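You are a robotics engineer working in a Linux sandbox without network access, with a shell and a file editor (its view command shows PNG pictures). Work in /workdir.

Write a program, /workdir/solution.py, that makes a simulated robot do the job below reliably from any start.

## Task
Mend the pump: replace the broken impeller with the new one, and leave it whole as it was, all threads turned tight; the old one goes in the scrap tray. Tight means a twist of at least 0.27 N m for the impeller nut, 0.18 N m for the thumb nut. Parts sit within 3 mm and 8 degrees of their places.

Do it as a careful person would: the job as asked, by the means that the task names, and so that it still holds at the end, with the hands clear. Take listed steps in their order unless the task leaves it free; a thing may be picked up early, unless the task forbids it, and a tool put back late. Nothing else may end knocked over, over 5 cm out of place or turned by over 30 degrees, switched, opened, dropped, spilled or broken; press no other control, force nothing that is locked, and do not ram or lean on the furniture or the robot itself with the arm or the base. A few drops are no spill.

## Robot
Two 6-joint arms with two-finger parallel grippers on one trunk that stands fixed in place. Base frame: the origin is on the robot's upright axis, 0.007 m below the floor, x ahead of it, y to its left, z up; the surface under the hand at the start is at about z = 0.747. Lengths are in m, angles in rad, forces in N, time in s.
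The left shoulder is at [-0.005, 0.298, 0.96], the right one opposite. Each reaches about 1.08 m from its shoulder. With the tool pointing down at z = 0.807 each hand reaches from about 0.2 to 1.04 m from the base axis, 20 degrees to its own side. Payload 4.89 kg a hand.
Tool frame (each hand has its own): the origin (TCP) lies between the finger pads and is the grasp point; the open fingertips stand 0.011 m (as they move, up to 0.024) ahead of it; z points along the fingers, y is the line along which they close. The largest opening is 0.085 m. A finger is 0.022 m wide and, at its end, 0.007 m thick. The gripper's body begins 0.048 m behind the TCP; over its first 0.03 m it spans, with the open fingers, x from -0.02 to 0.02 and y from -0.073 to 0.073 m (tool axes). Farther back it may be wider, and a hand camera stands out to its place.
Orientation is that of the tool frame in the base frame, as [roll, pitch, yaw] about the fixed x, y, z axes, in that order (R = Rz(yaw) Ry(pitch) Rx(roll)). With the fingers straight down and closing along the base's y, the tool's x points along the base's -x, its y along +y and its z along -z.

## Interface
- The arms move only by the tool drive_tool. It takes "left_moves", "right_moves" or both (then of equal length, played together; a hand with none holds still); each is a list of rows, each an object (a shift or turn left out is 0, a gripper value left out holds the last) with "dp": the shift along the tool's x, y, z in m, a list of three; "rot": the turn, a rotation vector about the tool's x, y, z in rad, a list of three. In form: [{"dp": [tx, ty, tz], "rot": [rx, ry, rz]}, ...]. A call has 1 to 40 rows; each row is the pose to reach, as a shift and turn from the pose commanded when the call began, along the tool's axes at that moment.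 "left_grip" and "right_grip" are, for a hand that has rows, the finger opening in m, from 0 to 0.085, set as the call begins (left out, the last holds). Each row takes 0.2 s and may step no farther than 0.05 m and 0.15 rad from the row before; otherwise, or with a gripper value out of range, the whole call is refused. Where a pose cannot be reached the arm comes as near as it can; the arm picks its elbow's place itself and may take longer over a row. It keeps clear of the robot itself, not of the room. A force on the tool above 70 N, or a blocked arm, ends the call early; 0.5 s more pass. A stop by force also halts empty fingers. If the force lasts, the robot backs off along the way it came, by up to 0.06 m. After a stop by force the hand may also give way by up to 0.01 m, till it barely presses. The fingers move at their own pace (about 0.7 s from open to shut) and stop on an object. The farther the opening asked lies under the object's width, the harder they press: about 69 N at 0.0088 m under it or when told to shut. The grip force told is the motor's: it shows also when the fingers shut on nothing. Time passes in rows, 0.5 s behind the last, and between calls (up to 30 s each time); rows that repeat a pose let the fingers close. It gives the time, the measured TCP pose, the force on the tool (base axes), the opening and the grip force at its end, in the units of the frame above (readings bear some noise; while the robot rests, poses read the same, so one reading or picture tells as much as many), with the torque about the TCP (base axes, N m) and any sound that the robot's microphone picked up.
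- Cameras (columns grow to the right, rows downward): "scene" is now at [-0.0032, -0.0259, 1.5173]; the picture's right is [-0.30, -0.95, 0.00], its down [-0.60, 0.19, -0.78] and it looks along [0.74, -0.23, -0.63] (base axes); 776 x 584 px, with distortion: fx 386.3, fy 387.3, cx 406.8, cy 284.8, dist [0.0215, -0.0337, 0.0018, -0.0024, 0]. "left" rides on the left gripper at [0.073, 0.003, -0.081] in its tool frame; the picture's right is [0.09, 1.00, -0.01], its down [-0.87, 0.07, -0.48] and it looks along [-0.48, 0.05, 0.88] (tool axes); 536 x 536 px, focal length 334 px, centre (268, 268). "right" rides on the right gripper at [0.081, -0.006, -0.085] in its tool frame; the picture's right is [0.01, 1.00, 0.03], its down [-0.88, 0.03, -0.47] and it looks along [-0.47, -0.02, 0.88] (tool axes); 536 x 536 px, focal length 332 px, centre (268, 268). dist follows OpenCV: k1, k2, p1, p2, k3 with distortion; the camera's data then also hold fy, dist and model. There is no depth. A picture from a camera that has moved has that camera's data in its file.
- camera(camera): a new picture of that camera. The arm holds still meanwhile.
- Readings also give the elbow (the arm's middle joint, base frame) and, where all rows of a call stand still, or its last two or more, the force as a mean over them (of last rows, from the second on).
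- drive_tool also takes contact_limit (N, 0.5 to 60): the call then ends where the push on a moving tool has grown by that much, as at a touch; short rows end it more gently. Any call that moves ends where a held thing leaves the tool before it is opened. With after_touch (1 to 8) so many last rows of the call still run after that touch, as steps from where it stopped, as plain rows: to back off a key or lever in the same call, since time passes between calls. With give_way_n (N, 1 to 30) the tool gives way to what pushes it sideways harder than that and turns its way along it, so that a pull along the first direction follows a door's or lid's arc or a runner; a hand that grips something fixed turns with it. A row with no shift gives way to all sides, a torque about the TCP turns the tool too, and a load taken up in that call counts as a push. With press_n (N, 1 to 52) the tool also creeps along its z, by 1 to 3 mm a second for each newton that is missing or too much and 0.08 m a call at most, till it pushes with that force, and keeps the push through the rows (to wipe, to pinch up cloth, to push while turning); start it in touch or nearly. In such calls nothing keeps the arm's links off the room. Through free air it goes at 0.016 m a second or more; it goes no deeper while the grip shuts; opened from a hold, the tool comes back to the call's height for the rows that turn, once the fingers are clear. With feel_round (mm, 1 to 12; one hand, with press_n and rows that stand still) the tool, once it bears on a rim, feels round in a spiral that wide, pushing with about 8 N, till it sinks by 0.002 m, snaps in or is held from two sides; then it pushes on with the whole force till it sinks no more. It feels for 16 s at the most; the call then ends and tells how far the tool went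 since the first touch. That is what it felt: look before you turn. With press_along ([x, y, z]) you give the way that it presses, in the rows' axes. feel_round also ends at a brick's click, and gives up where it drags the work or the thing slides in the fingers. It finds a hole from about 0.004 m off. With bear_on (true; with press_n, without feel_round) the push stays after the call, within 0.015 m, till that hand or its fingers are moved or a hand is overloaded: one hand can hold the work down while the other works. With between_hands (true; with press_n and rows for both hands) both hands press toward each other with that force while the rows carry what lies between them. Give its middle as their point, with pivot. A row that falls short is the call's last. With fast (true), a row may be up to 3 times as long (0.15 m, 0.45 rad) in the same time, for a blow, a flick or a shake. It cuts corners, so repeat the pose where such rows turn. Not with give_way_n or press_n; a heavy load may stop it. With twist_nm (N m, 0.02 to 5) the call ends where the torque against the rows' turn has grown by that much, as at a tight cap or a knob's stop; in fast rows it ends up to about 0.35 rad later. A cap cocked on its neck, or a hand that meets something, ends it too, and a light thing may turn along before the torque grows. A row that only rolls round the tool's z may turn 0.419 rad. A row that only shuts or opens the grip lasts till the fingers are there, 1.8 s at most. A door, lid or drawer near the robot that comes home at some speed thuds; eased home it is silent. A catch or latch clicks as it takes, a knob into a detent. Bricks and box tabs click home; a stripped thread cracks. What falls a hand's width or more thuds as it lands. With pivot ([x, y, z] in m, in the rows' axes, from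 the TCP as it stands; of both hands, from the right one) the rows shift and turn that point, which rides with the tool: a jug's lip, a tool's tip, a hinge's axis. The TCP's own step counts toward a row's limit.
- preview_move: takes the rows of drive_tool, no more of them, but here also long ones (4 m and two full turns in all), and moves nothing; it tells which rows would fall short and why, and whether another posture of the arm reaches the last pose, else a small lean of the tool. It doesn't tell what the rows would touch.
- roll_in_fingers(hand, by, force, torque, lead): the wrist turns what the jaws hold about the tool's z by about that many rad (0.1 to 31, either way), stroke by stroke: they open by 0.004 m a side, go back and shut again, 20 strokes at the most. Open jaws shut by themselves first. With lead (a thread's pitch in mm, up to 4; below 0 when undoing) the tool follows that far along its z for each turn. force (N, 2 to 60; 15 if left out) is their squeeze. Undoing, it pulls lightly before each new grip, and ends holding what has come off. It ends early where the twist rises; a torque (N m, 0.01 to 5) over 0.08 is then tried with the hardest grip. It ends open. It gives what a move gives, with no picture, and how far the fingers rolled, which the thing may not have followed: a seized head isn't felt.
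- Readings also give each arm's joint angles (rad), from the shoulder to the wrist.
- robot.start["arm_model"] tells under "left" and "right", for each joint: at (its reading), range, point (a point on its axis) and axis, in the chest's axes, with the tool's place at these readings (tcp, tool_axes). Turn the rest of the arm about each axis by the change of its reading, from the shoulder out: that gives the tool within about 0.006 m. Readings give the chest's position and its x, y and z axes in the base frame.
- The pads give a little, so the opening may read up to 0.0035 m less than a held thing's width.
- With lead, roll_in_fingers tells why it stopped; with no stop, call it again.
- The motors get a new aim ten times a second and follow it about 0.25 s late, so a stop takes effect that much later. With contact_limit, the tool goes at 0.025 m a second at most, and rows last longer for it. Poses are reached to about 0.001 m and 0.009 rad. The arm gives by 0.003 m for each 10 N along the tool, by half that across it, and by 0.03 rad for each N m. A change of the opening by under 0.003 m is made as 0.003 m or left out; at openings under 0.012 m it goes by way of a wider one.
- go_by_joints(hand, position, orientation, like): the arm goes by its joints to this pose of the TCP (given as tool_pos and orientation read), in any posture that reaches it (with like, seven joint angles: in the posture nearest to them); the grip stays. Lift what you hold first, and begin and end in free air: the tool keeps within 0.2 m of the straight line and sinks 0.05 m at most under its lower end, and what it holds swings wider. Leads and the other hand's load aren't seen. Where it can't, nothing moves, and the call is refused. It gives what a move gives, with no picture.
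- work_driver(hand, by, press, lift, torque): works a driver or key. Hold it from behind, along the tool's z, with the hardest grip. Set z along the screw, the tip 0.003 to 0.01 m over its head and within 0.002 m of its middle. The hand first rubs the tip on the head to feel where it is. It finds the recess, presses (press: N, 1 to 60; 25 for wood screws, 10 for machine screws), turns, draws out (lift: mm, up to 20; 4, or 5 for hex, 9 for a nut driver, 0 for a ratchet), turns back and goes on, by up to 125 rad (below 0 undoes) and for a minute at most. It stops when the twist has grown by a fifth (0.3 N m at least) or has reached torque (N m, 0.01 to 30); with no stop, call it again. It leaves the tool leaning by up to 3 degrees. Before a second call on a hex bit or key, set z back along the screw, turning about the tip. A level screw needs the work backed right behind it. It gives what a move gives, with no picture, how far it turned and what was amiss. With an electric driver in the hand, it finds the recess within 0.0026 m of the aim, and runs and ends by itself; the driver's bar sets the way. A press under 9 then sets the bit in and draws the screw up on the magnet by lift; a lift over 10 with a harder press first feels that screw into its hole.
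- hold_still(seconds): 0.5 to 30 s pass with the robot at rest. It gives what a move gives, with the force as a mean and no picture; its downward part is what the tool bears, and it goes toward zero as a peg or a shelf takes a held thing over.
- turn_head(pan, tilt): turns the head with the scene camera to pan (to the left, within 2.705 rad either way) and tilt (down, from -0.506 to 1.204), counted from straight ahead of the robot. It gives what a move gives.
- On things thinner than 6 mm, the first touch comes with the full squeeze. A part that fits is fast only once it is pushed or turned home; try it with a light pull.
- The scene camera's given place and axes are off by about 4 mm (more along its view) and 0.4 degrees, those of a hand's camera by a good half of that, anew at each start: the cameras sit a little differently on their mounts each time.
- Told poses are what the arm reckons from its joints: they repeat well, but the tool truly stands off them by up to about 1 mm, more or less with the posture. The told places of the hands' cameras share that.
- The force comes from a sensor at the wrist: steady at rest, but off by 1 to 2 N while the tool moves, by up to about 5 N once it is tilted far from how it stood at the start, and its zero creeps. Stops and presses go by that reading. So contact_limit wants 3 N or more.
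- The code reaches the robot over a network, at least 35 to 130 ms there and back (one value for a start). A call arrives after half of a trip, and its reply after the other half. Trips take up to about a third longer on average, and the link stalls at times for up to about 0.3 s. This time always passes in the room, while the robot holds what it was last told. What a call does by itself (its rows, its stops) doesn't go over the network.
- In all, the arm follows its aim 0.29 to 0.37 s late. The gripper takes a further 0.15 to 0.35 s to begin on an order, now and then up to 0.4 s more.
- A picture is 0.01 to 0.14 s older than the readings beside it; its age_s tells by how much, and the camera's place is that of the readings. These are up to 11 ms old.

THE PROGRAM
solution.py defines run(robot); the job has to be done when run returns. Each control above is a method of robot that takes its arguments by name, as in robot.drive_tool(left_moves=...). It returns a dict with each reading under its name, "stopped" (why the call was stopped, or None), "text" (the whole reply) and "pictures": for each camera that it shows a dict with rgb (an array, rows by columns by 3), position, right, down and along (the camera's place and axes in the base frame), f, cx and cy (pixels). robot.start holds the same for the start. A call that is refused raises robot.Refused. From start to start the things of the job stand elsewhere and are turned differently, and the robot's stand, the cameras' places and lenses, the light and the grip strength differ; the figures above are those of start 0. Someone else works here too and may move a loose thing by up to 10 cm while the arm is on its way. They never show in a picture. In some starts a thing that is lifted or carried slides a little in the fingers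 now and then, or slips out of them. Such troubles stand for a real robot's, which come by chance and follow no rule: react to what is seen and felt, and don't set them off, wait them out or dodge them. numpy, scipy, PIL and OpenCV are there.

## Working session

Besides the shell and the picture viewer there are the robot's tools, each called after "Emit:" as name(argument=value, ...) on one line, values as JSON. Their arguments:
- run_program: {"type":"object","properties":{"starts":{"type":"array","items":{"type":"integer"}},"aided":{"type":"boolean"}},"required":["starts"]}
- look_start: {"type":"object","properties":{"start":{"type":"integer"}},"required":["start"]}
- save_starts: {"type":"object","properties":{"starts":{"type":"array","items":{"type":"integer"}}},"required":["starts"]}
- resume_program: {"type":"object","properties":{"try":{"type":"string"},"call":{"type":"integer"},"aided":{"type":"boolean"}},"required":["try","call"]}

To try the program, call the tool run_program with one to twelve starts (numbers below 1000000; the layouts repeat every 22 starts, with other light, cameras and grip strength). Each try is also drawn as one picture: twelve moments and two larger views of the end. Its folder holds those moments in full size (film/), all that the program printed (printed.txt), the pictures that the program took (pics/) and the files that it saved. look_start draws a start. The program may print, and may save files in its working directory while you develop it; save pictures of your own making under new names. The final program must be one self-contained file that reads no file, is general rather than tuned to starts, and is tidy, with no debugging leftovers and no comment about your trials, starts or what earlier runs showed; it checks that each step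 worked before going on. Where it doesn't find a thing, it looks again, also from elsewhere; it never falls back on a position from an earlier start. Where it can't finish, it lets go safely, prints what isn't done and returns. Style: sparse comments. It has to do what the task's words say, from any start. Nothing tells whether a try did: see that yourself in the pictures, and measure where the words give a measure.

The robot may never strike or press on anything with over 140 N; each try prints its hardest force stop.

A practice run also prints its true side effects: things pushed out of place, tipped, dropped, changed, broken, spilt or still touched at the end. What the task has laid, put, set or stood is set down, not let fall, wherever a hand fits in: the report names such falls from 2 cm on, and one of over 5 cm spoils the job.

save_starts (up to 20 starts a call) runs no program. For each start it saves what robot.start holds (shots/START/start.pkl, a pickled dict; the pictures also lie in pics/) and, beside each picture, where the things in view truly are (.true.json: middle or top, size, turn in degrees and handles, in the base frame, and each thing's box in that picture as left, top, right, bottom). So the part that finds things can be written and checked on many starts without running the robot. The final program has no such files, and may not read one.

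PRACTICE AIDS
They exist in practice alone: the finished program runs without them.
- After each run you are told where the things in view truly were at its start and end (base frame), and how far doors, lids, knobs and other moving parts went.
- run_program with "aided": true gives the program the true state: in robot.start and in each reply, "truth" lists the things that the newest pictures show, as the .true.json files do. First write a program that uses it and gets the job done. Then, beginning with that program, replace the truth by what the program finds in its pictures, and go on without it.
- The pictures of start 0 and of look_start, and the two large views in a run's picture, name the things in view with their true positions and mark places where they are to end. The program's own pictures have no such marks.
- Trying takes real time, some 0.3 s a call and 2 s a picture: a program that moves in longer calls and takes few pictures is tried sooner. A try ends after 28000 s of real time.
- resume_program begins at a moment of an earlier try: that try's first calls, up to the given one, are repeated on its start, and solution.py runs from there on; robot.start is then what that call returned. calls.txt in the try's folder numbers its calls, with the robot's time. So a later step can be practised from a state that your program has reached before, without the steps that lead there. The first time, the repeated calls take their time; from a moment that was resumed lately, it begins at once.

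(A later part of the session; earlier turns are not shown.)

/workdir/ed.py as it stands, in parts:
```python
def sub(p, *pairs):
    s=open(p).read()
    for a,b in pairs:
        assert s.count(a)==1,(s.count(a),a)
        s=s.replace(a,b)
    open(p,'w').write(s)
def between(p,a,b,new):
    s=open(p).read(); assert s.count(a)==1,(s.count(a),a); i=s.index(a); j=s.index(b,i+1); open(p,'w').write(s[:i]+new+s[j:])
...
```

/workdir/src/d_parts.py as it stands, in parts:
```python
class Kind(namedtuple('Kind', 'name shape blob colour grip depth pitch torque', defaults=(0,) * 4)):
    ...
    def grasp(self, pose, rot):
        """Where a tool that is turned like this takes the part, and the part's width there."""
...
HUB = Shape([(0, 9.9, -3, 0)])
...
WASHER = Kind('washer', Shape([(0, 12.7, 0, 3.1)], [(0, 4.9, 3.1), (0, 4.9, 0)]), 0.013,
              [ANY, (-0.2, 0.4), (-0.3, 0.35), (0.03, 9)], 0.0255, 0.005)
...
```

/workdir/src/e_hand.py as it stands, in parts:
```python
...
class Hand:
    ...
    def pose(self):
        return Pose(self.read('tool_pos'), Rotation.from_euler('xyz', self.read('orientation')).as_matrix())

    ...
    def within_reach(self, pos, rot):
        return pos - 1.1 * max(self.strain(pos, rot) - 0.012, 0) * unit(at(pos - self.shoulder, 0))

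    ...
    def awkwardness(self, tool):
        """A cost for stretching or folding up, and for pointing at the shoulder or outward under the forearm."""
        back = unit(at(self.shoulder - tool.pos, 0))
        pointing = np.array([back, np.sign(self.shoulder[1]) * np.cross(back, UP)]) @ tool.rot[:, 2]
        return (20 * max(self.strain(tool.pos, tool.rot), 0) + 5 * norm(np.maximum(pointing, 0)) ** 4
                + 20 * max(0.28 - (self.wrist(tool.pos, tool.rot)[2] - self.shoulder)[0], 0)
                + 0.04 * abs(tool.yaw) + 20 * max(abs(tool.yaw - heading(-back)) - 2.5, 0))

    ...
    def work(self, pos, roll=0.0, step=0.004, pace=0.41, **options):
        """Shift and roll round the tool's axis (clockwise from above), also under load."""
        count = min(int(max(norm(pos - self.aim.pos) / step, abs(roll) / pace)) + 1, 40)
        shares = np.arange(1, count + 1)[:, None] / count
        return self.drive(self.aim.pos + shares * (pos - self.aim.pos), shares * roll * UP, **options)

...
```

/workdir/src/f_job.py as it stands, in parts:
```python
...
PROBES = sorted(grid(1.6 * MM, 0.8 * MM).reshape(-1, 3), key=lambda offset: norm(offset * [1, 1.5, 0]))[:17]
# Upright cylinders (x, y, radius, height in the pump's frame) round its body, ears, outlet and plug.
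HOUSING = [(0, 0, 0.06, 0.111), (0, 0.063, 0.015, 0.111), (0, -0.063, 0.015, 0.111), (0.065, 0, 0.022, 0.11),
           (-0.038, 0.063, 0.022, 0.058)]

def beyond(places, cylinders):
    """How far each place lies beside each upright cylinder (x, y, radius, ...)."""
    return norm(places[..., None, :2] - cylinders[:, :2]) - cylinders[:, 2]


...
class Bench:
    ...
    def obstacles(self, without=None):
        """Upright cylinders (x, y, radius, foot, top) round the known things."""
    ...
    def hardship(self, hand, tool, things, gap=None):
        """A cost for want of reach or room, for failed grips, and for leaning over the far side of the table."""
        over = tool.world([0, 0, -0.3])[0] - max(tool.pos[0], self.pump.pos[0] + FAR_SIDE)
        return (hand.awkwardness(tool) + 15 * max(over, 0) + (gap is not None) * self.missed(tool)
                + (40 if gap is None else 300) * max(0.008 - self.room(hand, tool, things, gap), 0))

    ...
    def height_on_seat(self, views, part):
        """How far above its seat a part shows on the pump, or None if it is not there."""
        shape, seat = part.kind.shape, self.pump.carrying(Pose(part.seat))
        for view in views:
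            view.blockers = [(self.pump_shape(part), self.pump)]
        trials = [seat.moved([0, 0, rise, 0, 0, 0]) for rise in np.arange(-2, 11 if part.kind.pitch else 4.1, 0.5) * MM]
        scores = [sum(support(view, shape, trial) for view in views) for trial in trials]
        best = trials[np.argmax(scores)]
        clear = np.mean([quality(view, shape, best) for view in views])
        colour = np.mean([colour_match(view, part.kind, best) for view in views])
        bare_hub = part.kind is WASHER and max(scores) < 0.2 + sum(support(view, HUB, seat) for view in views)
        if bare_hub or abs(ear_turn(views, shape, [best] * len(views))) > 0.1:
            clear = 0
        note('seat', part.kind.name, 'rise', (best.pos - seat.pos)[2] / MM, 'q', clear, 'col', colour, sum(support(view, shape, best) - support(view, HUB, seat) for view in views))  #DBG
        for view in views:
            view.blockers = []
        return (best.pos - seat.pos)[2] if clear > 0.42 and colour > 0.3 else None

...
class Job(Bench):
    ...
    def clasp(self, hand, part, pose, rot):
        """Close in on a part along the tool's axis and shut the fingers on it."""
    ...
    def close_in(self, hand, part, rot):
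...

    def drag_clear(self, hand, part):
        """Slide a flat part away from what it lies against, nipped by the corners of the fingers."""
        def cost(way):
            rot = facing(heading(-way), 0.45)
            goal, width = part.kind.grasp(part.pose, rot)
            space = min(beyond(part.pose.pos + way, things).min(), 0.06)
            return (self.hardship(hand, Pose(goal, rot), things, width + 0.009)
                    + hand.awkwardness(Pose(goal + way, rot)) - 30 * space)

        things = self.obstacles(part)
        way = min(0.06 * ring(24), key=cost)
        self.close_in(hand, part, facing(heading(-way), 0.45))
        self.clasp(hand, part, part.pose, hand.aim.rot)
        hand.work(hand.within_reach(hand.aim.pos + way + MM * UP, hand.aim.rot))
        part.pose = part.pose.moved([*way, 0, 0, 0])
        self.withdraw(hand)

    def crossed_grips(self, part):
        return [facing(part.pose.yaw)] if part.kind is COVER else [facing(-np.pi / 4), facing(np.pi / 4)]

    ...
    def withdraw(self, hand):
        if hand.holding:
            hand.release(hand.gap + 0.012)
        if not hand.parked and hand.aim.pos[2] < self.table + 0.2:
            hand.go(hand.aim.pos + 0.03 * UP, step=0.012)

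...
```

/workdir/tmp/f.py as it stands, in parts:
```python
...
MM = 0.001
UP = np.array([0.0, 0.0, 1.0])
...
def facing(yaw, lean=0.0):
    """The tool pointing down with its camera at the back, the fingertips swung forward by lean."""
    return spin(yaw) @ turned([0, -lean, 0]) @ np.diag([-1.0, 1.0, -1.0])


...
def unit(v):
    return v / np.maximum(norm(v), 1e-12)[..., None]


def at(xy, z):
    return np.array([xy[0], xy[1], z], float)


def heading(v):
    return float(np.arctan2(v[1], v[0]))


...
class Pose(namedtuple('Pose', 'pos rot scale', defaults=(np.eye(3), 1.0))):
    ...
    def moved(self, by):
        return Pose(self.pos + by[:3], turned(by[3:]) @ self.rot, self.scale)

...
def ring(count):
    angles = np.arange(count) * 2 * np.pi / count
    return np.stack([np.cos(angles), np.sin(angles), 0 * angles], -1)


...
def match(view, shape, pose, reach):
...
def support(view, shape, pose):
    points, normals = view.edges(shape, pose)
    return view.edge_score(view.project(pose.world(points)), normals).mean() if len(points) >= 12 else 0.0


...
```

```bash
cd /workdir && cat src/d_parts.py src/e_hand.py
```

```text
class Kind(namedtuple('Kind', 'name shape blob colour grip depth pitch torque', defaults=(0,) * 4)):
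    """colour: ranges of brightness, redness, yellowness and roughness; grip: the width of what the fingers take;
    depth: how far the fingertips go below the top."""

    def likeness(self, tint):
        low, high = np.array(self.colour, float).T[:, :tint.shape[-1]]
        inside = np.minimum((tint - low) / (0.5 * abs(low) + 0.03), (high - tint) / (0.5 * abs(high) + 0.03))
        return np.clip(inside + 0.5, 0, 1).prod(-1)

    def grasp(self, pose, rot):
        """Where a tool that is turned like this takes the part, and the part's width there."""
        _, radius, foot, top = self.shape.widest
        width, height = (self.grip, self.shape.top - self.depth / 2) if pose.tilt < 1.8 else (2 * radius, (foot + top) / 2)
        ahead, width = rot[:, 2], width * pose.scale
        sink = self.depth * pose.scale / 2 + 0.003 * np.sin(pose.tilt) - 0.01 * norm(ahead[:2])
        forward = -ahead[2] * (0.0295 if self is WASHER else 0.014)
        tips = pose.world(height * UP) + at(forward * ahead, -sink)
        return tips - tip_length(width) * ahead, width


STUD = 62.5
ANY = (-9, 9)
EARS = [[(x, side * y, 111) for x, y in edge] for side in (-1, 1) for edge in
        (((-12.4, 58), (-12.4, 70)), ((-6, 76.3), (6, 76.3)), ((12.4, 58), (12.4, 70)))]
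BODY = Shape([(0, 56.5, 101.9, 111), (0, 38.4, 112, 116.2), (0, 10.9, 116.2, 122.3), (0, 3.8, 122.3, 159),
              (STUD, 2.85, 111.3, 148.3), (-STUD, 2.85, 111.3, 148.3)], [(0, 47.35, 112)], EARS)
MOTOR = Shape([(0, 50, 0, 101.9)])
WHEEL = Shape([(0, 28.3, 0, 2.3), (0, 9.9, 2.3, 22)], [(0, 4.4, 22), (0, 4.4, 0)])
HUB = Shape([(0, 9.9, -3, 0)])
LID = Shape([(0, 46.3, 0, 23.6), (0, 21, 31.2, 53.4), (STUD, 9.9, 0, 26.3), (-STUD, 9.9, 0, 26.3)],
            [(0, 17.05, 53.4), (STUD, 5.05, 26.3), (-STUD, 5.05, 26.3)])
THUMB = Kind('thumb nut', Shape([(0, 8.1, 0, 5.5), (0, 12.2, 5.5, 18)], [(0, 3.2, 18), (0, 3.2, 0)]), 0.013,
             [ANY, (0.48, 9), (-0.5, 1.55), ANY], 0.0255, 0.009, 1.0 * MM, 0.18)
BRASS = Kind('impeller nut', Shape([(0, 8.1, 0, 3.6), (0, 12.25, 3.6, 12)], [(0, 4.2, 12), (0, 4.2, 0)]), 0.013,
             [ANY, (-0.08, 0.75), (0.28, 9), ANY], 0.025, 0.009, 1.25 * MM, 0.27)
WASHER = Kind('washer', Shape([(0, 12.7, 0, 3.1)], [(0, 4.9, 3.1), (0, 4.9, 0)]), 0.013,
              [ANY, (-0.2, 0.4), (-0.3, 0.35), (0.03, 9)], 0.0255, 0.005)
OLD = Kind('broken impeller', WHEEL, 0.028, [(-9, -0.32), (0.22, 0.9), (-0.2, 0.95), ANY], 0.02, 0.008)
NEW = Kind('new impeller', WHEEL, 0.028, [(-1.7, 9), (0.01, 0.32), (-0.25, 0.28), (0.03, 9)], 0.02, 0.008)
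COVER = Kind('cover', LID, 0.048, [(-9, -0.48), (-0.06, 0.32), (-0.25, 0.22), ANY], 0.042, 0.016)
TRAY = Kind('scrap tray', None, 0.055, [ANY, (0.0, 0.75), (0.48, 9), ANY])


def blurred(image, sigma):
    return cv2.GaussianBlur(image.astype(np.float32), (0, 0), sigma, borderType=cv2.BORDER_CONSTANT)


class Plan:
    """A picture laid onto a level plane, with its colours taken against the bare table nearby."""

    def __init__(self, view, z):
        reach, self.step = (0.3, 2 * MM) if view.tool else (0.75, 3 * MM)
        self.cells = view.on_plane(view.centre, z)[0] + grid(reach, self.step)
        self.seen = view.shows(self.cells)
        tint = self.tint = view.tint(self.cells)
        for limits in ([0.8, 0.2, 0.2, 0.06], [0.6, 0.1, 0.12, 0.03]):
            self.bare = self.seen & (np.abs(self.tint) < limits).all(-1)
            wide = 0.04 / self.step
            self.tint = tint - blurred(tint * self.bare[..., None], wide) / (blurred(self.bare, wide)[..., None] + 0.01)

    def spots(self, kind, count=8):
        """Likely places of a kind of thing, as (score, place), the best first."""
        like = kind.likeness(self.tint) * self.seen
        size = kind.blob / self.step
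        around = blurred(self.bare, 2 * size + 0.01 / self.step) / (blurred(self.seen, 2 * size + 0.01 / self.step) + 0.01)
        score = (blurred(like, 0.6 * size) - 1.2 * blurred(like, 1.8 * size)) * (around + 0.1)
        peaks = (score == cv2.dilate(score, np.ones((2 * int(size) + 1,) * 2))) & (score > 0.02)
        return sorted(zip(score[peaks], self.cells[peaks]), key=lambda spot: -spot[0])[:count]


def colour_match(view, kind, pose):
    """How well the part's widest face shows its colour."""
    _, radius, foot, top = kind.shape.widest
    points = pose.world(0.72 * radius * ring(24) + np.interp(pose.tilt, [0, np.pi], [top, foot]) * UP)
    points = points[view.shows(points)]
    return float(kind.likeness(view.tint(points)[:, :3]).mean()) if len(points) else 0.0


def pumps_seen(view, table):
    """Poses of whatever shows as two red nuts with a dark cover between them, the likeliest first."""
    found = []
    for (one, a), (other, b) in combinations(Plan(view, table + 0.146).spots(THUMB), 2):
        middle, line = (a + b) / 2, (a - b) * np.sign(a[1] - b[1] + 1e-9)
        if 0.095 < norm(line) < 0.15 and np.median(view.tint(middle + 0.025 * ring(12))[:, 0]) < -0.5:
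            found.append((min(one, other), Pose(at(middle, table), spin(heading(line) - np.pi / 2), 0.96)))
    return [pose for _, pose in sorted(found, key=lambda pair: -pair[0])]


def pump_turn(views, shape, poses):
    """The turn of these poses of the pump that fits its ears and its blue outlet best."""
    def outlet(turn):
        spots = [pose.turned(turn).world([0.074, 0, 0.103] + 0.004 * ring(6)) for pose in poses]
        blue = [-tint[1] - tint[2] for view, spot in zip(views, spots) for tint in view.tint(spot)[view.shows(spot)]]
        return sum(np.maximum(blue, 0)) / max(len(blue), 3)

    best = ear_turn(views, shape, poses)
    return best + np.pi * (outlet(best + np.pi) > outlet(best) + 0.11)


def fit_pump(views, shape, pose):
    guesses = [track(view, shape, pose, 0.012)[0] for view in views]
    turn = pump_turn(views, shape, guesses)
    guesses = [track(view, shape, guess.turned(turn), 2 * MM, [0])[0] for view, guess in zip(views, guesses)]
    return fit_pose(views, shape, guesses, FREEDOMS[[0, 1, 5]])


def tray_seen(view, table):
    """The corners of the scrap tray, if enough of it shows."""
    plan = Plan(view, table + 0.018)
    for _, place in plan.spots(TRAY, 3):
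        yellow = (TRAY.likeness(plan.tint) * plan.seen > 0.5) & (norm(plan.cells - place) < 0.14)
        _, patches, sizes, _ = cv2.connectedComponentsWithStats(
            cv2.morphologyEx(yellow.astype(np.uint8), cv2.MORPH_OPEN, np.ones((3, 3))))
        cells = plan.cells[(patches > 0) & (sizes[patches, cv2.CC_STAT_AREA] * plan.step ** 2 > 0.0012)]
        if len(cells):
            box = cv2.minAreaRect(cells[:, :2].astype(np.float32))
            if 0.085 < min(box[1]) < 0.15 and 0.115 < max(box[1]) < 0.185:
                return np.array([at(corner, table) for corner in cv2.boxPoints(box)])
    return None


def calibrate(views, shape, pose):
    """The error of a hand camera's mounting and the pose of a shape of known size, from pictures all round it."""
    def sightings(depth):
        for view in views:
            view.correct(np.array([0, 0, depth, 0, 0, 0]))
        return depth, *zip(*[track(view, shape, pose, 0.014, np.radians([-3, 0, 3])) for view in views])

    def fix(x):
        return x[:6] * np.repeat([MM, 0.002], 3) + [0, 0, depth, 0, 0, 0]

    def model(x):
        for view in views:
            view.correct(fix(x))
        return pose.moved(x[6:] @ FREEDOMS[[0, 1, 5]]), 0.5 * x[:6]

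    depth, guesses, _ = max(map(sightings, np.arange(-15, 16, 3) * MM), key=lambda seen: sum(seen[2]))
    model(np.zeros(9))
    x = fit_jointly(views, shape, guesses, model, 9)
    return fix(x), model(x)[0]


ROLL_LIMIT = 2.9
GRIPPER = np.array([[0, 0.035, -0.02, 0.02], [0, -0.035, -0.02, 0.02], [0, 0.045, -0.055, 0.028],
                    [0, -0.045, -0.055, 0.028], [0, 0, -0.09, 0.042], [0, 0, -0.13, 0.045], [0, 0, -0.18, 0.05],
                    [0.08, 0, -0.095, 0.035]])


class Hand:
    """One arm. Rows count from the commanded pose, which is kept here as aim."""

    def __init__(self, robot, side, readings):
        self.robot, self.side, self.readings = robot, side, readings
        model = readings['arm_model'][side]
        self.shoulder = np.add(readings['chest position'], model['point'][0])
        self.aim = self.pose
        self.sense = np.sign(self.aim.rot[:, 2] @ model['axis'][-1])
        self.fix = np.zeros(6)
        self.load = self.held = None
        self.parked, self.idle = False, 0.0

    def read(self, name):
        return np.array(self.readings[f'{self.side}_{name}'], float)

    @property
    def pose(self):
        return Pose(self.read('tool_pos'), Rotation.from_euler('xyz', self.read('orientation')).as_matrix())

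    @property
    def roll(self):
        return self.sense * self.read('joint angles')[-1]

    @property
    def gap(self):
        return float(self.read('finger_gap'))

    @property
    def twist(self):
        """The torque about the upright, less what the sensor reads with empty fingers."""
        return self.read('ft_torque')[2] - self.idle

    @property
    def holding(self):
        return self.read('grasp_force') > 4 and self.gap > 2 * MM

    def wrist(self, pos, rot):
        """The middles of the three wrist joints for a pose of the tool, from the tool inward."""
        offset, outer = -0.134 * np.sign(self.shoulder[1]), pos - 0.242 * rot[:, 2]
        out = (outer - self.shoulder) * [1, 1, 0]
        angle = np.arcsin(np.clip(offset / norm(out), -1, 1))[..., None]
        across = np.sin(angle) * unit(out) + np.cos(angle) * np.cross(UP, unit(out))
        middle = outer + 0.1 * unit(np.cross(across, rot[:, 2]))
        return outer, middle, middle - offset * across

    def strain(self, pos, rot=facing(0)):
        """How far a pose lies beyond the arm's easy reach."""
        return norm(self.wrist(pos, rot)[2] - self.shoulder) - 0.783

    def balls(self, tool):
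        """Balls (x, y, z, radius) round the gripper, its camera and the wrist."""
        return np.r_[np.c_[tool.world(GRIPPER[:, :3]), GRIPPER[:, 3]],
                     np.c_[np.array(self.wrist(tool.pos, tool.rot)), [0.068] * 3]]

    def within_reach(self, pos, rot):
        return pos - 1.1 * max(self.strain(pos, rot) - 0.012, 0) * unit(at(pos - self.shoulder, 0))

    def swing(self, pos):
        return heading(pos - self.shoulder) - heading(self.aim.pos - self.shoulder)

    def roll_at(self, pos, rot):
        return wrap(self.roll + self.swing(pos) - Pose(pos, rot).yaw + self.aim.yaw)

    def awkwardness(self, tool):
        """A cost for stretching or folding up, and for pointing at the shoulder or outward under the forearm."""
        back = unit(at(self.shoulder - tool.pos, 0))
        pointing = np.array([back, np.sign(self.shoulder[1]) * np.cross(back, UP)]) @ tool.rot[:, 2]
        return (20 * max(self.strain(tool.pos, tool.rot), 0) + 5 * norm(np.maximum(pointing, 0)) ** 4
                + 20 * max(0.28 - (self.wrist(tool.pos, tool.rot)[2] - self.shoulder)[0], 0)
                + 0.04 * abs(tool.yaw) + 20 * max(abs(tool.yaw - heading(-back)) - 2.5, 0))

    def view(self):
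        view = View(self.robot.camera(camera=self.side)['pictures'][self.side], self.fix, self.pose, self.gap)
        if self.load:
            view.blockers = [(self.load.kind.shape, view.tool.carrying(self.held))]
        keep(view, self)  #DBG
        return view

    def rest(self):
        self.readings.update(self.robot.hold_still(seconds=0.5))

    def drive(self, places, turns, grip=None, **options):
        options[f'{self.side}_moves'] = [{'dp': self.aim.local(place).tolist(), 'rot': turn.tolist()}
                                         for place, turn in zip(places, turns)]
        if grip is not None:
            options[f'{self.side}_grip'] = float(np.clip(grip, 0, 0.085))
        self.readings.update(self.robot.drive_tool(**options))
        stopped = self.readings['stopped']
        if stopped or 'press_n' in options:
            way = unit(places[-1] - self.aim.pos) if stopped and norm(turns[-1]) < 0.03 else UP
            on_line = self.aim.pos + way * (way @ (self.pose.pos - self.aim.pos))
            self.aim = Pose(on_line if norm(on_line - self.pose.pos) < 2 * MM else self.pose.pos,
                            self.aim.rot if norm(turns[-1]) < 0.03 else self.pose.rot)
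        else:
            self.aim = Pose(places[-1], self.aim.rot @ turned(turns[-1]))
        self.parked = False
        trace(self, options)  #DBG
        if not stopped and not self.holding:
            self.idle += 0.3 * self.twist
        if self.load and (stopped or not self.holding):
            self.check_load()
        return stopped

    def check_load(self):
        if not self.holding or 'left the tool' in self.readings['text']:
            self.rest()
            if not self.holding:
                part, self.load = self.load, None
                part.pose, part.dropped = self.pose.carrying(self.held), True
                raise Trouble(f'the {part.kind.name} slipped out of the fingers')

    def resync(self):
        """In free air the measured pose shows where the commanded one has drifted to."""
        error = np.r_[self.pose.pos - self.aim.pos, rotvec(self.pose.rot @ self.aim.rot.T)]
        self.aim = self.aim.moved(error * (0.5 if norm(error[:3]) < 3 * MM and norm(error[3:]) < 0.03 else 1))

    def go(self, pos, rot=None, step=0.04, **options):
        """Move through free air; true if a touch ended it. A touch right at the outset has to be felt twice."""
        rot = self.aim.rot if rot is None else rot
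        for attempt in range(6):
            start = self.aim
            change = start.relative(Pose(pos, rot))
            lean = change.tilt * unit(np.cross(UP, change.rot[:, 2]))
            roll = self.roll_at(pos, rot) - self.roll - self.swing(pos)
            roll += wrap(rotvec(turned(-lean) @ change.rot)[2] - roll)
            count = int(max(norm(pos - start.pos) / step, (abs(roll) + norm(lean)) / 0.14)) + 1
            shares = np.arange(1, min(count, 40 if abs(roll) < 2.5 else 20) + 1) / count
            stopped = self.drive([start.pos + t * (pos - start.pos) for t in shares],
                                 [rotvec(turned(t * lean) @ spin(t * roll)) for t in shares], **options)
            if stopped and 'left the tool' not in stopped:
                if 'contact_limit' not in options:
                    raise Trouble(f'the {self.side} arm was stopped')
                if attempt or norm(self.aim.pos - start.pos) > 2.5 * MM:
                    return True
            if not stopped and shares[-1] == 1:
                self.resync()
                if norm(self.pose.pos - pos) < 0.012 and norm(rotvec(self.pose.rot.T @ rot)) < 0.1:
                    return False
                break
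        raise Trouble(f'the {self.side} arm fell short')

    def settle(self, pos, rot):
        for _ in range(3):
            if norm((self.pose.pos - pos)[:2]) > 0.35 * MM:
                self.go(pos, rot)

    def work(self, pos, roll=0.0, step=0.004, pace=0.41, **options):
        """Shift and roll round the tool's axis (clockwise from above), also under load."""
        count = min(int(max(norm(pos - self.aim.pos) / step, abs(roll) / pace)) + 1, 40)
        shares = np.arange(1, count + 1)[:, None] / count
        return self.drive(self.aim.pos + shares * (pos - self.aim.pos), shares * roll * UP, **options)

    def roll_to(self, roll, pos=None):
        if abs(roll - self.roll) > 0.02 or pos is not None:
            self.work(self.aim.pos if pos is None else pos, roll - self.roll)
            self.resync()

    def grip(self, gap):
        self.work(self.aim.pos, grip=gap)

    def release(self, gap):
        self.load = None
        for _ in range(3):
            self.grip(gap)
            if not self.holding:
                break

    def lower(self, depth, step=1.2 * MM):
        """Go down gently; true if something was met."""
        return self.go(self.aim.pos - depth * UP, step=step, contact_limit=3)

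    def park(self):
        if not self.parked:
            rest = self.shoulder + [0.39, 0.18 * np.sign(self.shoulder[1]), 0.09]
            if self.aim.pos[2] < rest[2] - 0.085:
                self.go(at(self.aim.pos, rest[2] - 0.08))
            self.go(rest, facing(0))
            self.parked = True
```

```bash
cd /workdir && cat lc.sh; ./lc.sh 034_start80 426 460 220; echo; ./lc.sh 034_start77 330 352 220
```

```text
#!/bin/bash
# lc.sh run from to : compact log lines of calls from..to
awk -v a=$2 -v b=$3 '/^[0-9]+ /{c=$1} /^# view/{c=$3} c>=a && c<=b' runs/$1/log.txt | sed -E 's/ [0-9]+s t=[0-9.]+//; s/p=\[0\./p=[./; s/,0\./,./g; s/-0\./-./g' | cut -c1-${4:-175}
426 _drop.travel.go r p=[.6258,-.0424,.9373] e=[-1,1,-3] z=[2,0] roll=0.39 F=[-.5,.6,-.3] Tz=-.01 g=0.0236 gf=46.0
427 _drop.travel.go r p=[.6258,-.0423,.9261] e=[-1,2,1] z=[2,2] roll=0.39 F=[-.1,-.4,.5] Tz=-.01 g=0.0236 gf=46.0
428 release.grip.work r p=[.6258,-.0423,.9261] e=[-1,1,1] z=[2,2] roll=0.38 F=[0.0,.0,.4] Tz=-.01 g=0.0437 gf=0.1
      > heard: thud
429 persist._drop.go r p=[.6257,-.0424,.9559] e=[-2,0,-1] z=[4,2] roll=0.38 F=[0.2,-.4,-.4] Tz=-.03 g=0.0437 gf=0.1
# @@ let go 429 [-69.7,18.7,220.0]
430 inspect_pump.travel.go r p=[.6959,-.061,.9466] e=[4,1,2] z=[-2,-1] roll=-.23 F=[-.2,.7,-.2] Tz=-.02 g=0.0437 gf=0.1
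# view 431 right
432 inspect_pump.roll_to.work r p=[.6957,-.061,.9458] e=[0,1,-7] z=[-3,1] roll=2.90 F=[-.2,.8,-.2] Tz=-.02 g=0.0437 gf=0.0
# view 433 right
# pump [695.5,-60.9,736.0] 3.09 moved [-.011,.235,.000] q 0.910
# seat impeller nut rise -1.50 q 0.508 col 0.629 -.080
434 inspect_pump.travel.go r p=[.6951,-.0609,.9468] e=[-4,0,5] z=[-2,-2] roll=0.16 F=[0.3,.1,.2] Tz=-.01 g=0.0437 gf=0.0
435 inspect_pump.travel.go r p=[.6951,-.0609,.9467] e=[-4,0,3] z=[-1,-2] roll=-.24 F=[0.4,.7,-.3] Tz=-.01 g=0.0437 gf=0.1
# view 436 right
437 inspect_pump.roll_to.work r p=[.6951,-.0609,.9469] e=[-2,0,4] z=[0,-2] roll=2.90 F=[0.6,.9,.0] Tz=-.02 g=0.0437 gf=0.0
# view 438 right
# pump [695.4,-61.0,736.0] 3.20 moved [-.026,-.087,.000] q 0.831
# seat impeller nut rise -1.000 q 0.543 col 0.614 -.153
439 take_off.clasp.go r p=[.6953,-.0611,.9203] e=[-1,-1,-4] z=[0,-4] roll=2.90 F=[1.3,.5,.3] Tz=0.0 g=0.0364 gf=0.1
440 take_off.clasp.go r p=[.6956,-.0608,.9057] e=[2,2,-2] z=[0,-4] roll=2.90 F=[0.0,.6,.0] Tz=-.01 g=0.0364 gf=0.0
441 clasp.grip.work r p=[.6955,-.0608,.9057] e=[0,1,-1] z=[0,-4] roll=2.90 F=[0.2,.1,.1] Tz=0.0 g=0.0175 gf=0.1
# HITCH the fingers missed the impeller nut
442 let_go.withdraw.go r p=[.6954,-.0609,.9357] e=[-1,0,-1] z=[0,-4] roll=2.90 F=[0.5,.0,-.5] Tz=-.03 g=0.0175 gf=0.0
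443 inspect_pump.travel.go r p=[.696,-.0609,.9448] e=[6,1,-2] z=[-2,-1] roll=0.17 F=[0.6,.0,-.2] Tz=-.03 g=0.0456 gf=0.0
444 inspect_pump.travel.go r p=[.6959,-.0611,.9459] e=[5,-1,-5] z=[-2,7] roll=-.24 F=[0.6,.4,.1] Tz=-.02 g=0.0456 gf=0.1
# view 445 right
446 inspect_pump.roll_to.work r p=[.6956,-.0612,.9462] e=[-1,-2,1] z=[1,5] roll=2.90 F=[-.1,.4,.0] Tz=-.01 g=0.0456 gf=0.0
# view 447 right
# pump [695.5,-61.0,736.0] 3.24 moved [0.024,-.009,.000] q 0.848
# seat impeller nut rise -1.000 q 0.469 col 0.607 -.138
448 inspect_pump.travel.go r p=[.6956,-.0607,.9466] e=[1,3,3] z=[-3,-1] roll=0.17 F=[0.7,-.2,.1] Tz=-.01 g=0.0456 gf=0.1
449 inspect_pump.travel.go r p=[.6957,-.0607,.9467] e=[2,3,3] z=[-3,0] roll=-.24 F=[0.5,.2,.4] Tz=-.04 g=0.0456 gf=0.1
# view 450 right
451 inspect_pump.roll_to.work r p=[.6956,-.0607,.9467] e=[0,1,2] z=[-1,-1] roll=2.91 F=[0.7,.5,-.5] Tz=-.02 g=0.0456 gf=0.0
# view 452 right
# pump [695.5,-61.1,736.0] 3.10 moved [0.001,-.157,.000] q 0.845
# seat impeller nut rise -1.000 q 0.546 col 0.620 -.197
453 take_off.clasp.go r p=[.6954,-.0609,.9205] e=[-1,2,-2] z=[-1,-2] roll=2.90 F=[-.2,-.1,.4] Tz=0.0 g=0.0364 gf=0.1
454 take_off.clasp.go r p=[.6952,-.0608,.9059] e=[-3,3,0] z=[-1,-2] roll=2.90 F=[0.3,.5,.7] Tz=-.01 g=0.0364 gf=0.2
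455 clasp.grip.work r p=[.6952,-.0608,.9058] e=[-1,2,-1] z=[-1,-2] roll=2.90 F=[0.1,.4,.6] Tz=0.0 g=0.0173 gf=0.0
# HITCH the fingers missed the impeller nut
456 let_go.withdraw.go r p=[.6952,-.061,.9354] e=[-1,0,-5] z=[-1,-2] roll=2.90 F=[0.7,.5,.1] Tz=-.02 g=0.0175 gf=0.0
457 inspect_pump.travel.go r p=[.6953,-.0613,.9451] e=[-1,-2,1] z=[-1,6] roll=0.16 F=[0.6,.4,-.5] Tz=0.0 g=0.0456 gf=0.1
458 inspect_pump.travel.go r p=[.6953,-.0612,.9465] e=[-2,-1,1] z=[-3,5] roll=-.25 F=[-.2,-.2,.1] Tz=-.04 g=0.0456 gf=0.1
# view 459 right
460 inspect_pump.roll_to.work r p=[.6953,-.0613,.9467] e=[-1,-1,3] z=[2,3] roll=2.90 F=[0.1,.1,.7] Tz=-.02 g=0.0456 gf=0.0

# view 330 right
331 find.look_twice.go r p=[.6152,-.29,.9781] e=[-4,0,-1] z=[2,-3] roll=-.60 F=[-.1,.4,-.1] Tz=-.02 g=0.0852 gf=0.1
# view 332 right
#   cand washer [[0,97,101],[0,97,100],[175,97,98],[4,97,98],[14,98,95]] [588.1,-244.3,740.9] [0.000,.000,1.000]
333 look_at.travel.go r p=[.565,-.2533,.9562] e=[-3,4,0] z=[362,150] roll=-.38 F=[0.3,.3,-.7] Tz=0.02 g=0.0552 gf=0.0
334 look_at.travel.go r p=[.5651,-.2532,.8011] e=[-2,5,-1] z=[360,150] roll=-.38 F=[0.0,.1,-.4] Tz=0.05 g=0.0552 gf=0.1
# view 335 right
336 find.look_twice.go r p=[.5845,-.2996,.8208] e=[-2,-1,-4] z=[359,152] roll=-.48 F=[0.0,.3,-.4] Tz=0.01 g=0.0552 gf=0.1
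# view 337 right
#   cand washer [[0,97,100],[179,97,100],[0,97,100],[0,96,99],[0,96,99]] [588.7,-243.6,737.6] [0.008,-.003,1.000]
# way 11.2 0.000 0 0
338 close_in.travel.go r p=[.5853,-.2997,.9582] e=[7,-1,1] z=[361,150] roll=-.48 F=[-.1,-.3,-1.1] Tz=0.06 g=0.0552 gf=0.0
339 close_in.travel.go r p=[.5702,-.2542,.9577] e=[-2,-2,-4] z=[376,218] roll=-.53 F=[0.3,.7,-.7] Tz=0.01 g=0.0372 gf=0.1
340 close_in.travel.go r p=[.5706,-.254,.8924] e=[2,0,3] z=[373,223] roll=-.54 F=[0.0,.0,-.6] Tz=0.05 g=0.0372 gf=0.1
341 drag_clear.close_in.go r p=[.5708,-.2543,.8123] e=[4,-3,2] z=[373,223] roll=-.54 F=[0.0,.4,-.7] Tz=0.04 g=0.0372 gf=0.1
342 drag_clear.close_in.go r p=[.5776,-.2495,.789] e=[-4,2,-1] z=[373,223] roll=-.53 F=[0.1,-.1,-.7] Tz=0.06 g=0.0372 gf=0.2
343 drag_clear.clasp.go r p=[.584,-.2456,.7736] e=[-5,4,1] z=[372,223] roll=-.52 F=[-2.9,-1.6,-1.5] Tz=0.12 g=0.0344 gf=0.2
344 clasp.settle.go r p=[.5841,-.2457,.7735] e=[-4,3,0] z=[372,223] roll=-.52 F=[-3.8,-1.1,-1.0] Tz=0.17 g=0.0344 gf=1.3
345 clasp.settle.go r p=[.5841,-.2457,.7734] e=[-4,3,-1] z=[371,222] roll=-.51 F=[-4.0,-.8,-1.3] Tz=0.14 g=0.0344 gf=0.5
346 clasp.settle.go r p=[.5841,-.2457,.7734] e=[-4,3,-1] z=[371,222] roll=-.51 F=[-4.3,-.8,-1.1] Tz=0.13 g=0.0344 gf=1.2
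347 drag_clear.clasp.go r p=[.5846,-.246,.7723] e=[-1,-4,-2] z=[372,221] roll=-.52 F=[-1.4,-.9,-2.3] Tz=0.12 g=0.0344 gf=0.3
      > stopped in row 4 (right hand): the force on the tool changed by as much as was asked; the commanded pose now lies on the row's line, as far along as the tool got
348 drag_clear.clasp.go r p=[.5847,-.2461,.7721] e=[-1,-5,-2] z=[375,220] roll=-.52 F=[-1.0,.1,-1.9] Tz=0.08 g=0.0344 gf=0.1
      > stopped in row 3 (right hand): the force on the tool changed by as much as was asked; the commanded pose now lies on the row's line, as far along as the tool got
# HITCH the fingers did not get down to the washer
349 let_go.withdraw.go r p=[.5856,-.2459,.8026] e=[8,-3,3] z=[376,219] roll=-.51 F=[-.6,-.3,-1.4] Tz=0.03 g=0.0344 gf=0.1
350 inspect_pump.travel.go r p=[.5843,-.2459,.9581] e=[-9,-2,1] z=[377,220] roll=-.51 F=[0.1,-.1,-1.1] Tz=0.03 g=0.0344 gf=0.0
351 inspect_pump.travel.go r p=[.6486,-.2036,.958] e=[-1,-1,0] z=[-3,-3] roll=-.41 F=[0.1,-.6,-.6] Tz=-.02 g=0.0452 gf=0.0
352 inspect_pump.travel.go r p=[.6485,-.2033,.9521] e=[-2,2,-2] z=[1,-1] roll=-.41 F=[-.1,.0,-.2] Tz=0.01 g=0.0452 gf=0.1
```

```bash
cd /workdir && cat x8.py; sed -n 255,262p src/f_job.py; cat sv.py
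```

```text
def _drop(job, part, where, rot):
    hand = job.hand
    if part.mounted: job.take_off(part)
    else: job.lay_ready(part, hand); job.pick(hand, part, [facing(0) if part.kind is not COVER else facing(part.pose.yaw)])
    job.travel(hand, where() , rot)
    part.pose, part.dropped = hand.pose.carrying(hand.held), True
    hand.release(hand.gap + 0.02); hand.go(hand.aim.pos + 0.03 * UP)
def _true(part):
    return [(t['centre'], t['tilt']) for t in _LAST.get('truth') or [] if part.kind.name in t['name']]
def run(robot):
  try:
    job = restore(Job(_Spy(robot)))
    steps = job.steps()[getattr(job, 'done', 0):]
    while len(job.steps()) - len(steps) < 6 and job.persist(*steps[0][1:]):
        steps.pop(0); checkpoint(job, steps)
    rng = np.random.default_rng(int(job.table * 1e7))
    def ready(part):
        if job.check_seat(part) is not None: job.remove(part)
        job.lay_ready(part, job.hand)
    side = facing(1.5 * np.sign(job.hand.shoulder[1]), -1.1)
    over = lambda r: (lambda: job.pump.pos + spin(rng.uniform(1.5, 4.8)) @ [r * rng.uniform(0.85, 1.15), 0, 0.21])
    loose = lambda: facing(rng.uniform(-1, 1), rng.uniform(0, 0.1))
    S = [(job.washer, lambda: job.pump.pos + spin(rng.uniform(2.6, 3.9)) @ [0.078, 0, 0.19], facing(0), ready),
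         (job.washer, lambda: job.pump.pos + spin(rng.uniform(2.6, 3.9)) @ [0.076, 0, 0.19], facing(0), ready),
         (job.nut, lambda: job.pump.pos + spin(rng.uniform(2.6, 3.9)) @ [0.072, 0, 0.19], facing(0), ready),
         (job.washer, lambda: job.pump.pos + spin(rng.uniform(-2, 2)) @ [0.095, 0, 0.19], facing(0), ready),
         (job.thumbs[0], over(0.05), loose(), ready)]
    for part, where, rot, then in S:
        note('@@ DROP', part.kind.name, _N['call'])
        if not job.persist(_drop, (job, part, where, rot)): break
        note('@@ let go', _N['call'], (job.hand.aim.pos - job.pump.pos) / MM)
        _pickle.dump(dict(_state(job), call=_N['call']), open(f'drop{_N["call"]}.pkl', 'wb'))
        for k in range(3):
            try:
                then(part); note('@@ READY', _N['call'], _true(part)); break
            except (Trouble, robot.Refused) as t:
                note('HITCH', str(t)); job.let_go()
                if 'nowhere' in str(t): return
        else: return
  except Exception:
    note(_tb.format_exc()); raise
                     and np.mean([colour_match(view, kind, pose) for view in views]) > 0.3
                     and (kind is not WASHER or all(abs(unit(pose.local(view.pos))[2]) > 0.4 for view in views))
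                     and not self.taken(pose.world(shape.middle), part))
            return sound * (clear - 0.45 - 0.07 * np.sin(pose.tilt)) * count

        spots = Plan(views[0], self.table + shape.top / 2).spots(kind, 6)
        spots = [place for _, place in spots if not self.taken(place, part)]
        fits = [self.standing_fit(views, part, place) for place in spots[:4] + [near]]
from dv import *
# sv.py cols scale run:call,call ...
ims=[]
for a in sys.argv[3:]:
    r,c=a.split(':')
    for k in c.split(','):
        v=lv(r,int(k)); im=draw(v,[],1,text=f'{r} {k}',gain=1.3); h,w=im.shape[:2]; im=im[:536,(w-536)//2:(w-536)//2+536]
        im=cv2.copyMakeBorder(im,0,536-im.shape[0],0,536-im.shape[1],0)
        ims.append(cv2.resize(im,None,fx=float(sys.argv[2]),fy=float(sys.argv[2]),interpolation=cv2.INTER_AREA))
sheet(ims,int(sys.argv[1]))
```

```bash
cd /workdir && python3 - <<'E'
import glob,re,collections
import numpy as np
d=collections.defaultdict(list)
for f in sorted(glob.glob('runs/02[4-9]_*/log.txt')+glob.glob('runs/03[0-9]_*/log.txt')):
    for l in open(f):
        m=re.match(r'# seat (.*) rise (\S+) q (\S+) col (\S+) ?(\S+)?',l)
        if m:
            d[m[1]].append((float(m[3]),float(m[4]),float(m[2]),float(m[5] or 9),f.split('/')[1]))
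for k,v in d.items():
    v.sort()
    print(k,len(v))
    print('  ',' '.join(f'{a:.2f}/{b:.2f}/{c:.1f}/{e:.2f}({r[:3]}_{r[9:]})' for a,b,c,e,r in v if 0.3<a<0.72))
E
```

```text
thumb nut 192
   0.31/0.00/1.5/-0.85(033_71) 0.31/0.00/-2.0/-0.79(033_77) 0.31/0.00/1.5/-0.69(032_73) 0.32/0.00/1.5/-0.71(033_77) 0.33/0.00/1.0/-0.74(033_77) 0.33/0.00/2.0/-0.71(033_78) 0.33/0.00/0.5/-0.76(033_77) 0.34/0.00/-1.5/-0.84(025_36) 0.34/0.00/0.0/-0.72(025_29) 0.35/0.00/1.5/-0.59(033_81) 0.35/0.00/1.5/-0.67(032_73) 0.35/0.00/-1.0/-0.85(025_36) 0.36/0.00/-1.0/-0.74(025_28) 0.36/0.00/0.0/-0.67(033_71) 0.36/0.00/-0.5/-0.66(025_29) 0.38/0.00/0.0/-0.69(025_29) 0.42/0.00/-0.5/-0.72(025_28) 0.52/1.00/-1.0/0.47(028_50) 0.66/0.63/0.5/0.55(028_55) 0.69/0.60/0.0/0.59(028_55) 0.70/0.99/1.0/0.61(027_43)
cover 103
   0.67/0.99/0.0/0.92(027_63) 0.68/1.00/0.0/0.95(028_55) 0.68/1.00/-0.5/0.96(024_35) 0.69/0.99/0.5/0.87(027_45) 0.69/1.00/0.0/0.90(027_63) 0.69/0.99/0.0/0.99(034_78) 0.70/0.97/0.0/0.90(026_41) 0.70/1.00/0.0/0.99(028_55) 0.70/0.97/-0.5/0.95(026_38) 0.70/0.99/0.0/0.93(032_70) 0.70/0.98/0.0/0.94(027_49) 0.70/0.99/0.0/0.87(028_45) 0.70/1.00/0.0/1.02(032_68) 0.71/1.00/0.0/0.99(027_44) 0.71/0.99/0.0/0.93(027_63) 0.71/0.97/0.0/0.87(028_64) 0.71/0.98/0.0/0.88(028_58) 0.72/0.98/0.0/0.97(024_36) 0.72/0.99/0.5/0.91(028_58) 0.72/1.00/0.0/0.97(024_35) 0.72/1.00/-0.5/0.98(028_57)
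impeller nut 115
   0.36/0.00/-2.0/0.18(033_77) 0.36/0.00/-2.0/0.19(033_71) 0.37/0.00/-2.0/0.16(033_71) 0.37/0.00/-2.0/0.20(033_71) 0.38/0.00/-2.0/-0.13(026_38) 0.39/0.00/-1.5/-0.12(026_41) 0.39/0.00/0.5/-0.20(032_68) 0.40/0.00/-2.0/0.18(033_80) 0.41/0.00/-1.5/-0.01(026_41) 0.41/0.00/-2.0/-0.04(026_38) 0.41/0.00/-2.0/-0.15(026_38) 0.44/0.00/-1.0/0.16(033_83) 0.46/0.01/0.5/-0.05(032_73) 0.46/0.00/0.0/-0.18(034_78) 0.47/0.61/-1.0/-0.14(034_80) 0.49/0.00/-2.0/0.31(032_73) 0.49/0.00/0.5/-0.01(032_72) 0.50/0.00/-1.5/0.12(032_75) 0.51/0.11/-1.0/-0.06(034_72) 0.51/0.63/-1.5/-0.08(034_80) 0.51/0.01/-1.0/-0.25(026_40) 0.52/0.00/-0.5/-0.03(032_72) 0.52/0.00/-2.0/0.45(024_29) 0.52/0.66/-2.0/-0.16(034_80) 0.53/0.00/-2.0/0.32(024_29) 0.54/0.61/-1.0/-0.15(034_80) 0.55/0.62/-1.0/-0.20(034_80) 0.55/0.00/-1.5/-0.11(026_40) 0.56/0.67/-2.0/-0.12(034_80) 0.56/0.00/-2.0/-0.08(026_39) 0.56/0.00/-1.5/-0.14(032_74) 0.57/0.00/-2.0/0.41(032_75) 0.57/0.00/-1.5/-0.01(026_39) 0.59/0.00/0.0/-0.01(032_72) 0.66/0.01/-2.0/-0.06(026_40)
washer 148
   0.63/1.00/-1.0/0.36(028_58) 0.65/1.00/-2.0/0.45(027_63) 0.68/0.99/-1.0/0.57(026_41) 0.69/1.00/0.5/0.38(028_64) 0.70/0.99/-0.5/0.43(024_35) 0.70/1.00/-0.5/0.47(027_47) 0.71/1.00/-2.0/0.60(024_36) 0.71/1.00/0.0/0.53(028_55) 0.71/1.00/-2.0/0.68(033_78)
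broken impeller 67
   0.31/0.00/-2.0/-0.67(033_80) 0.33/0.00/-2.0/-0.67(032_72) 0.34/0.00/3.5/-0.42(027_61) 0.34/0.00/-2.0/-0.55(033_83)
new impeller 49
   0.71/0.89/1.5/0.46(027_49) 0.71/0.90/1.0/0.48(024_35)
```

```bash
cd /workdir && python3 sv.py 3 0.8 034_start77:335,337 034_start80:433 034_start78:443,448 034_start72:447
```

```text
(no output)
```

View /workdir/tmp/a.png

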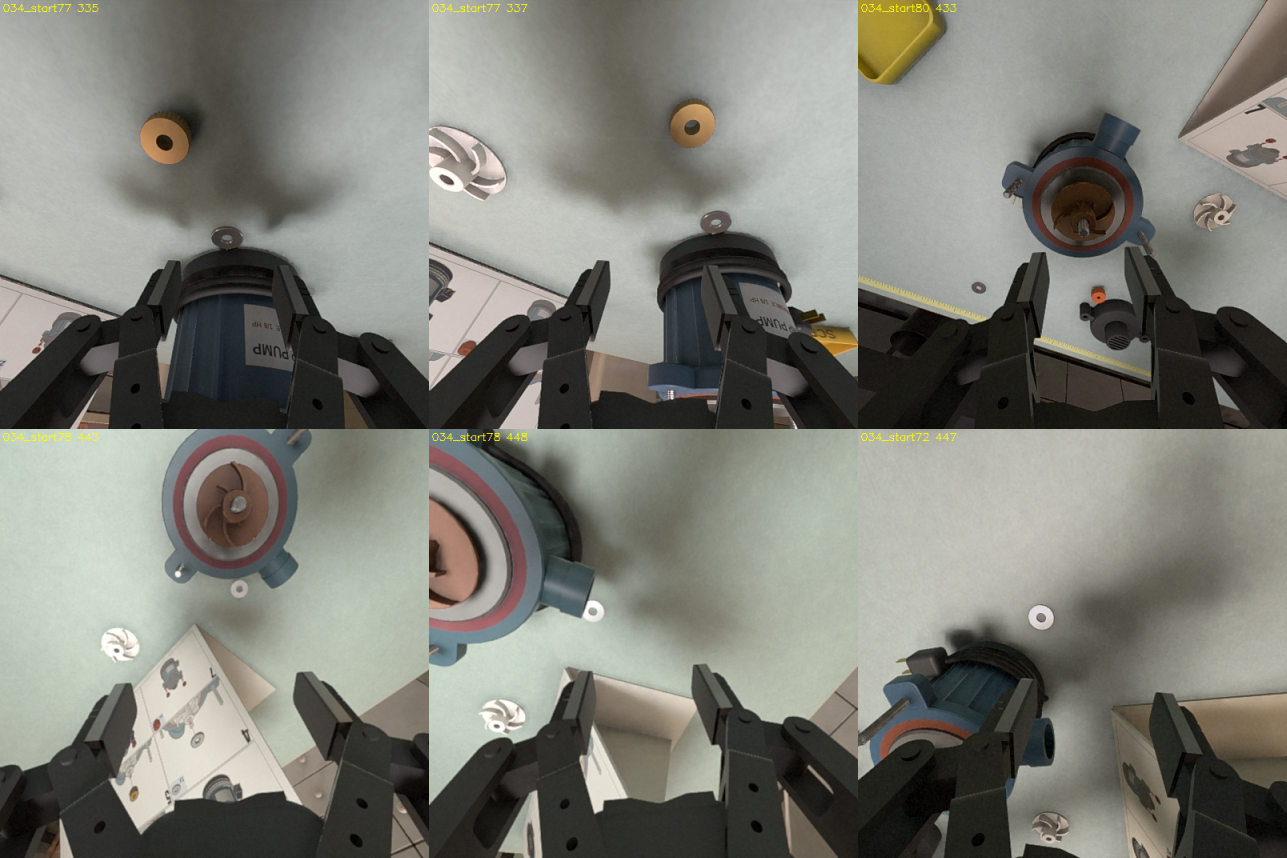

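```bash
cd /workdir && python3 - <<'E'
import glob,re,collections
v=[]
for f in sorted(glob.glob('runs/02[4-9]_*/log.txt')+glob.glob('runs/03[0-9]_*/log.txt')):
    for l in open(f):
        m=re.match(r'# seat impeller nut rise (\S+) q (\S+) col (\S+) ?(\S+)?',l)
        if m and float(m[2])>0.7: v.append((float(m[4] or 9),float(m[2]),float(m[3])))
print(sorted(v)[:6], min(x[1] for x in v))
from ed import *
sub(F,("""HOUSING = [(0, 0, 0.06, 0.111), (0, 0.063, 0.015, 0.111), (0, -0.063, 0.015, 0.111), (0.065, 0, 0.022, 0.11),
           (-0.038, 0.063, 0.022, 0.058)]""","""HOUSING = [(0, 0, 0.06, 0.111), (0, 0.063, 0.015, 0.111), (0, -0.063, 0.015, 0.111), (0.065, 0, 0.022, 0.11),
           (0, 0, 0.063, 0.04), (-0.038, 0.063, 0.022, 0.058)]"""),
("round its body, ears, outlet and plug.","round its body, ears, outlet, cord and plug."),
("bare_hub = part.kind is WASHER and max(scores) < 0.2 + sum(support(view, HUB, seat) for view in views)\n        if bare_hub or",
 "bare_hub = max(scores) < 0.2 + sum(support(view, HUB, seat) for view in views)\n        if bare_hub and part in (self.washer, self.nut) or"))
between(F,"    def drag_clear(","    def crossed_grips(",'''    def drag_clear(self, hand, part):
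        """Slide a flat part away from what it lies against, nipped by the corners of the leaning fingers."""
        def cost(rot):
            (goal, width), way = part.kind.grasp(part.pose, rot), -0.06 * unit(at(rot[:, 2], 0))
            space = min(beyond(part.pose.pos + way, things).min(), 0.06)
            return (self.hardship(hand, Pose(goal, rot), things, width + 0.009)
                    + hand.awkwardness(Pose(goal + way, rot)) - 30 * space + rot[2, 2])

        things = self.obstacles(part)
        rot = min((facing(heading(way), lean) for way in ring(24) for lean in (0.2, 0.4, 0.6, -0.8, -1)), key=cost)
        way = -0.06 * unit(at(rot[:, 2], 0))
        self.close_in(hand, part, rot)
        self.clasp(hand, part, part.pose, rot)
        hand.work(hand.within_reach(hand.aim.pos + way + MM * UP, rot))
        part.pose = part.pose.moved([*way, 0, 0, 0])
        self.withdraw(hand)

''')
E
grep -n "def crossed_grips" -B3 src/f_job.py; cat ed.py; ls runs/034_start77/ | head -30
```

```text
[(0.287, 0.79, 1.0), (0.413, 0.84, 1.0), (0.421, 0.896, 1.0), (0.436, 0.866, 1.0), (0.436, 0.911, 1.0), (0.443, 0.871, 1.0)] 0.79
566-        part.pose = part.pose.moved([*way, 0, 0, 0])
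567-        self.withdraw(hand)
568-
569:    def crossed_grips(self, part):
def sub(p, *pairs):
    s=open(p).read()
    for a,b in pairs:
        assert s.count(a)==1,(s.count(a),a)
        s=s.replace(a,b)
    open(p,'w').write(s)
def between(p,a,b,new):
    s=open(p).read(); assert s.count(a)==1,(s.count(a),a); i=s.index(a); j=s.index(b,i+1); open(p,'w').write(s[:i]+new+s[j:])
A,B,C,D,E,F=['/workdir/src/'+n+'.py' for n in ('a_head','b_shapes','c_vision','d_parts','e_hand','f_job')]
calls.txt
drop251.pkl
drop323.pkl
film
film.png
log.txt
pics
printed.txt
solution.py
state1.pkl
state2.pkl
state3.pkl
state4.pkl
state5.pkl
state6.pkl
v0003.pkl
v0004.pkl
v0005.pkl
v0013.pkl
v0014.pkl
v0021.pkl
v0023.pkl
v0025.pkl
v0027.pkl
v0029.pkl
v0031.pkl
v0077.pkl
v0090.pkl
v0092.pkl
v0138.pkl
```

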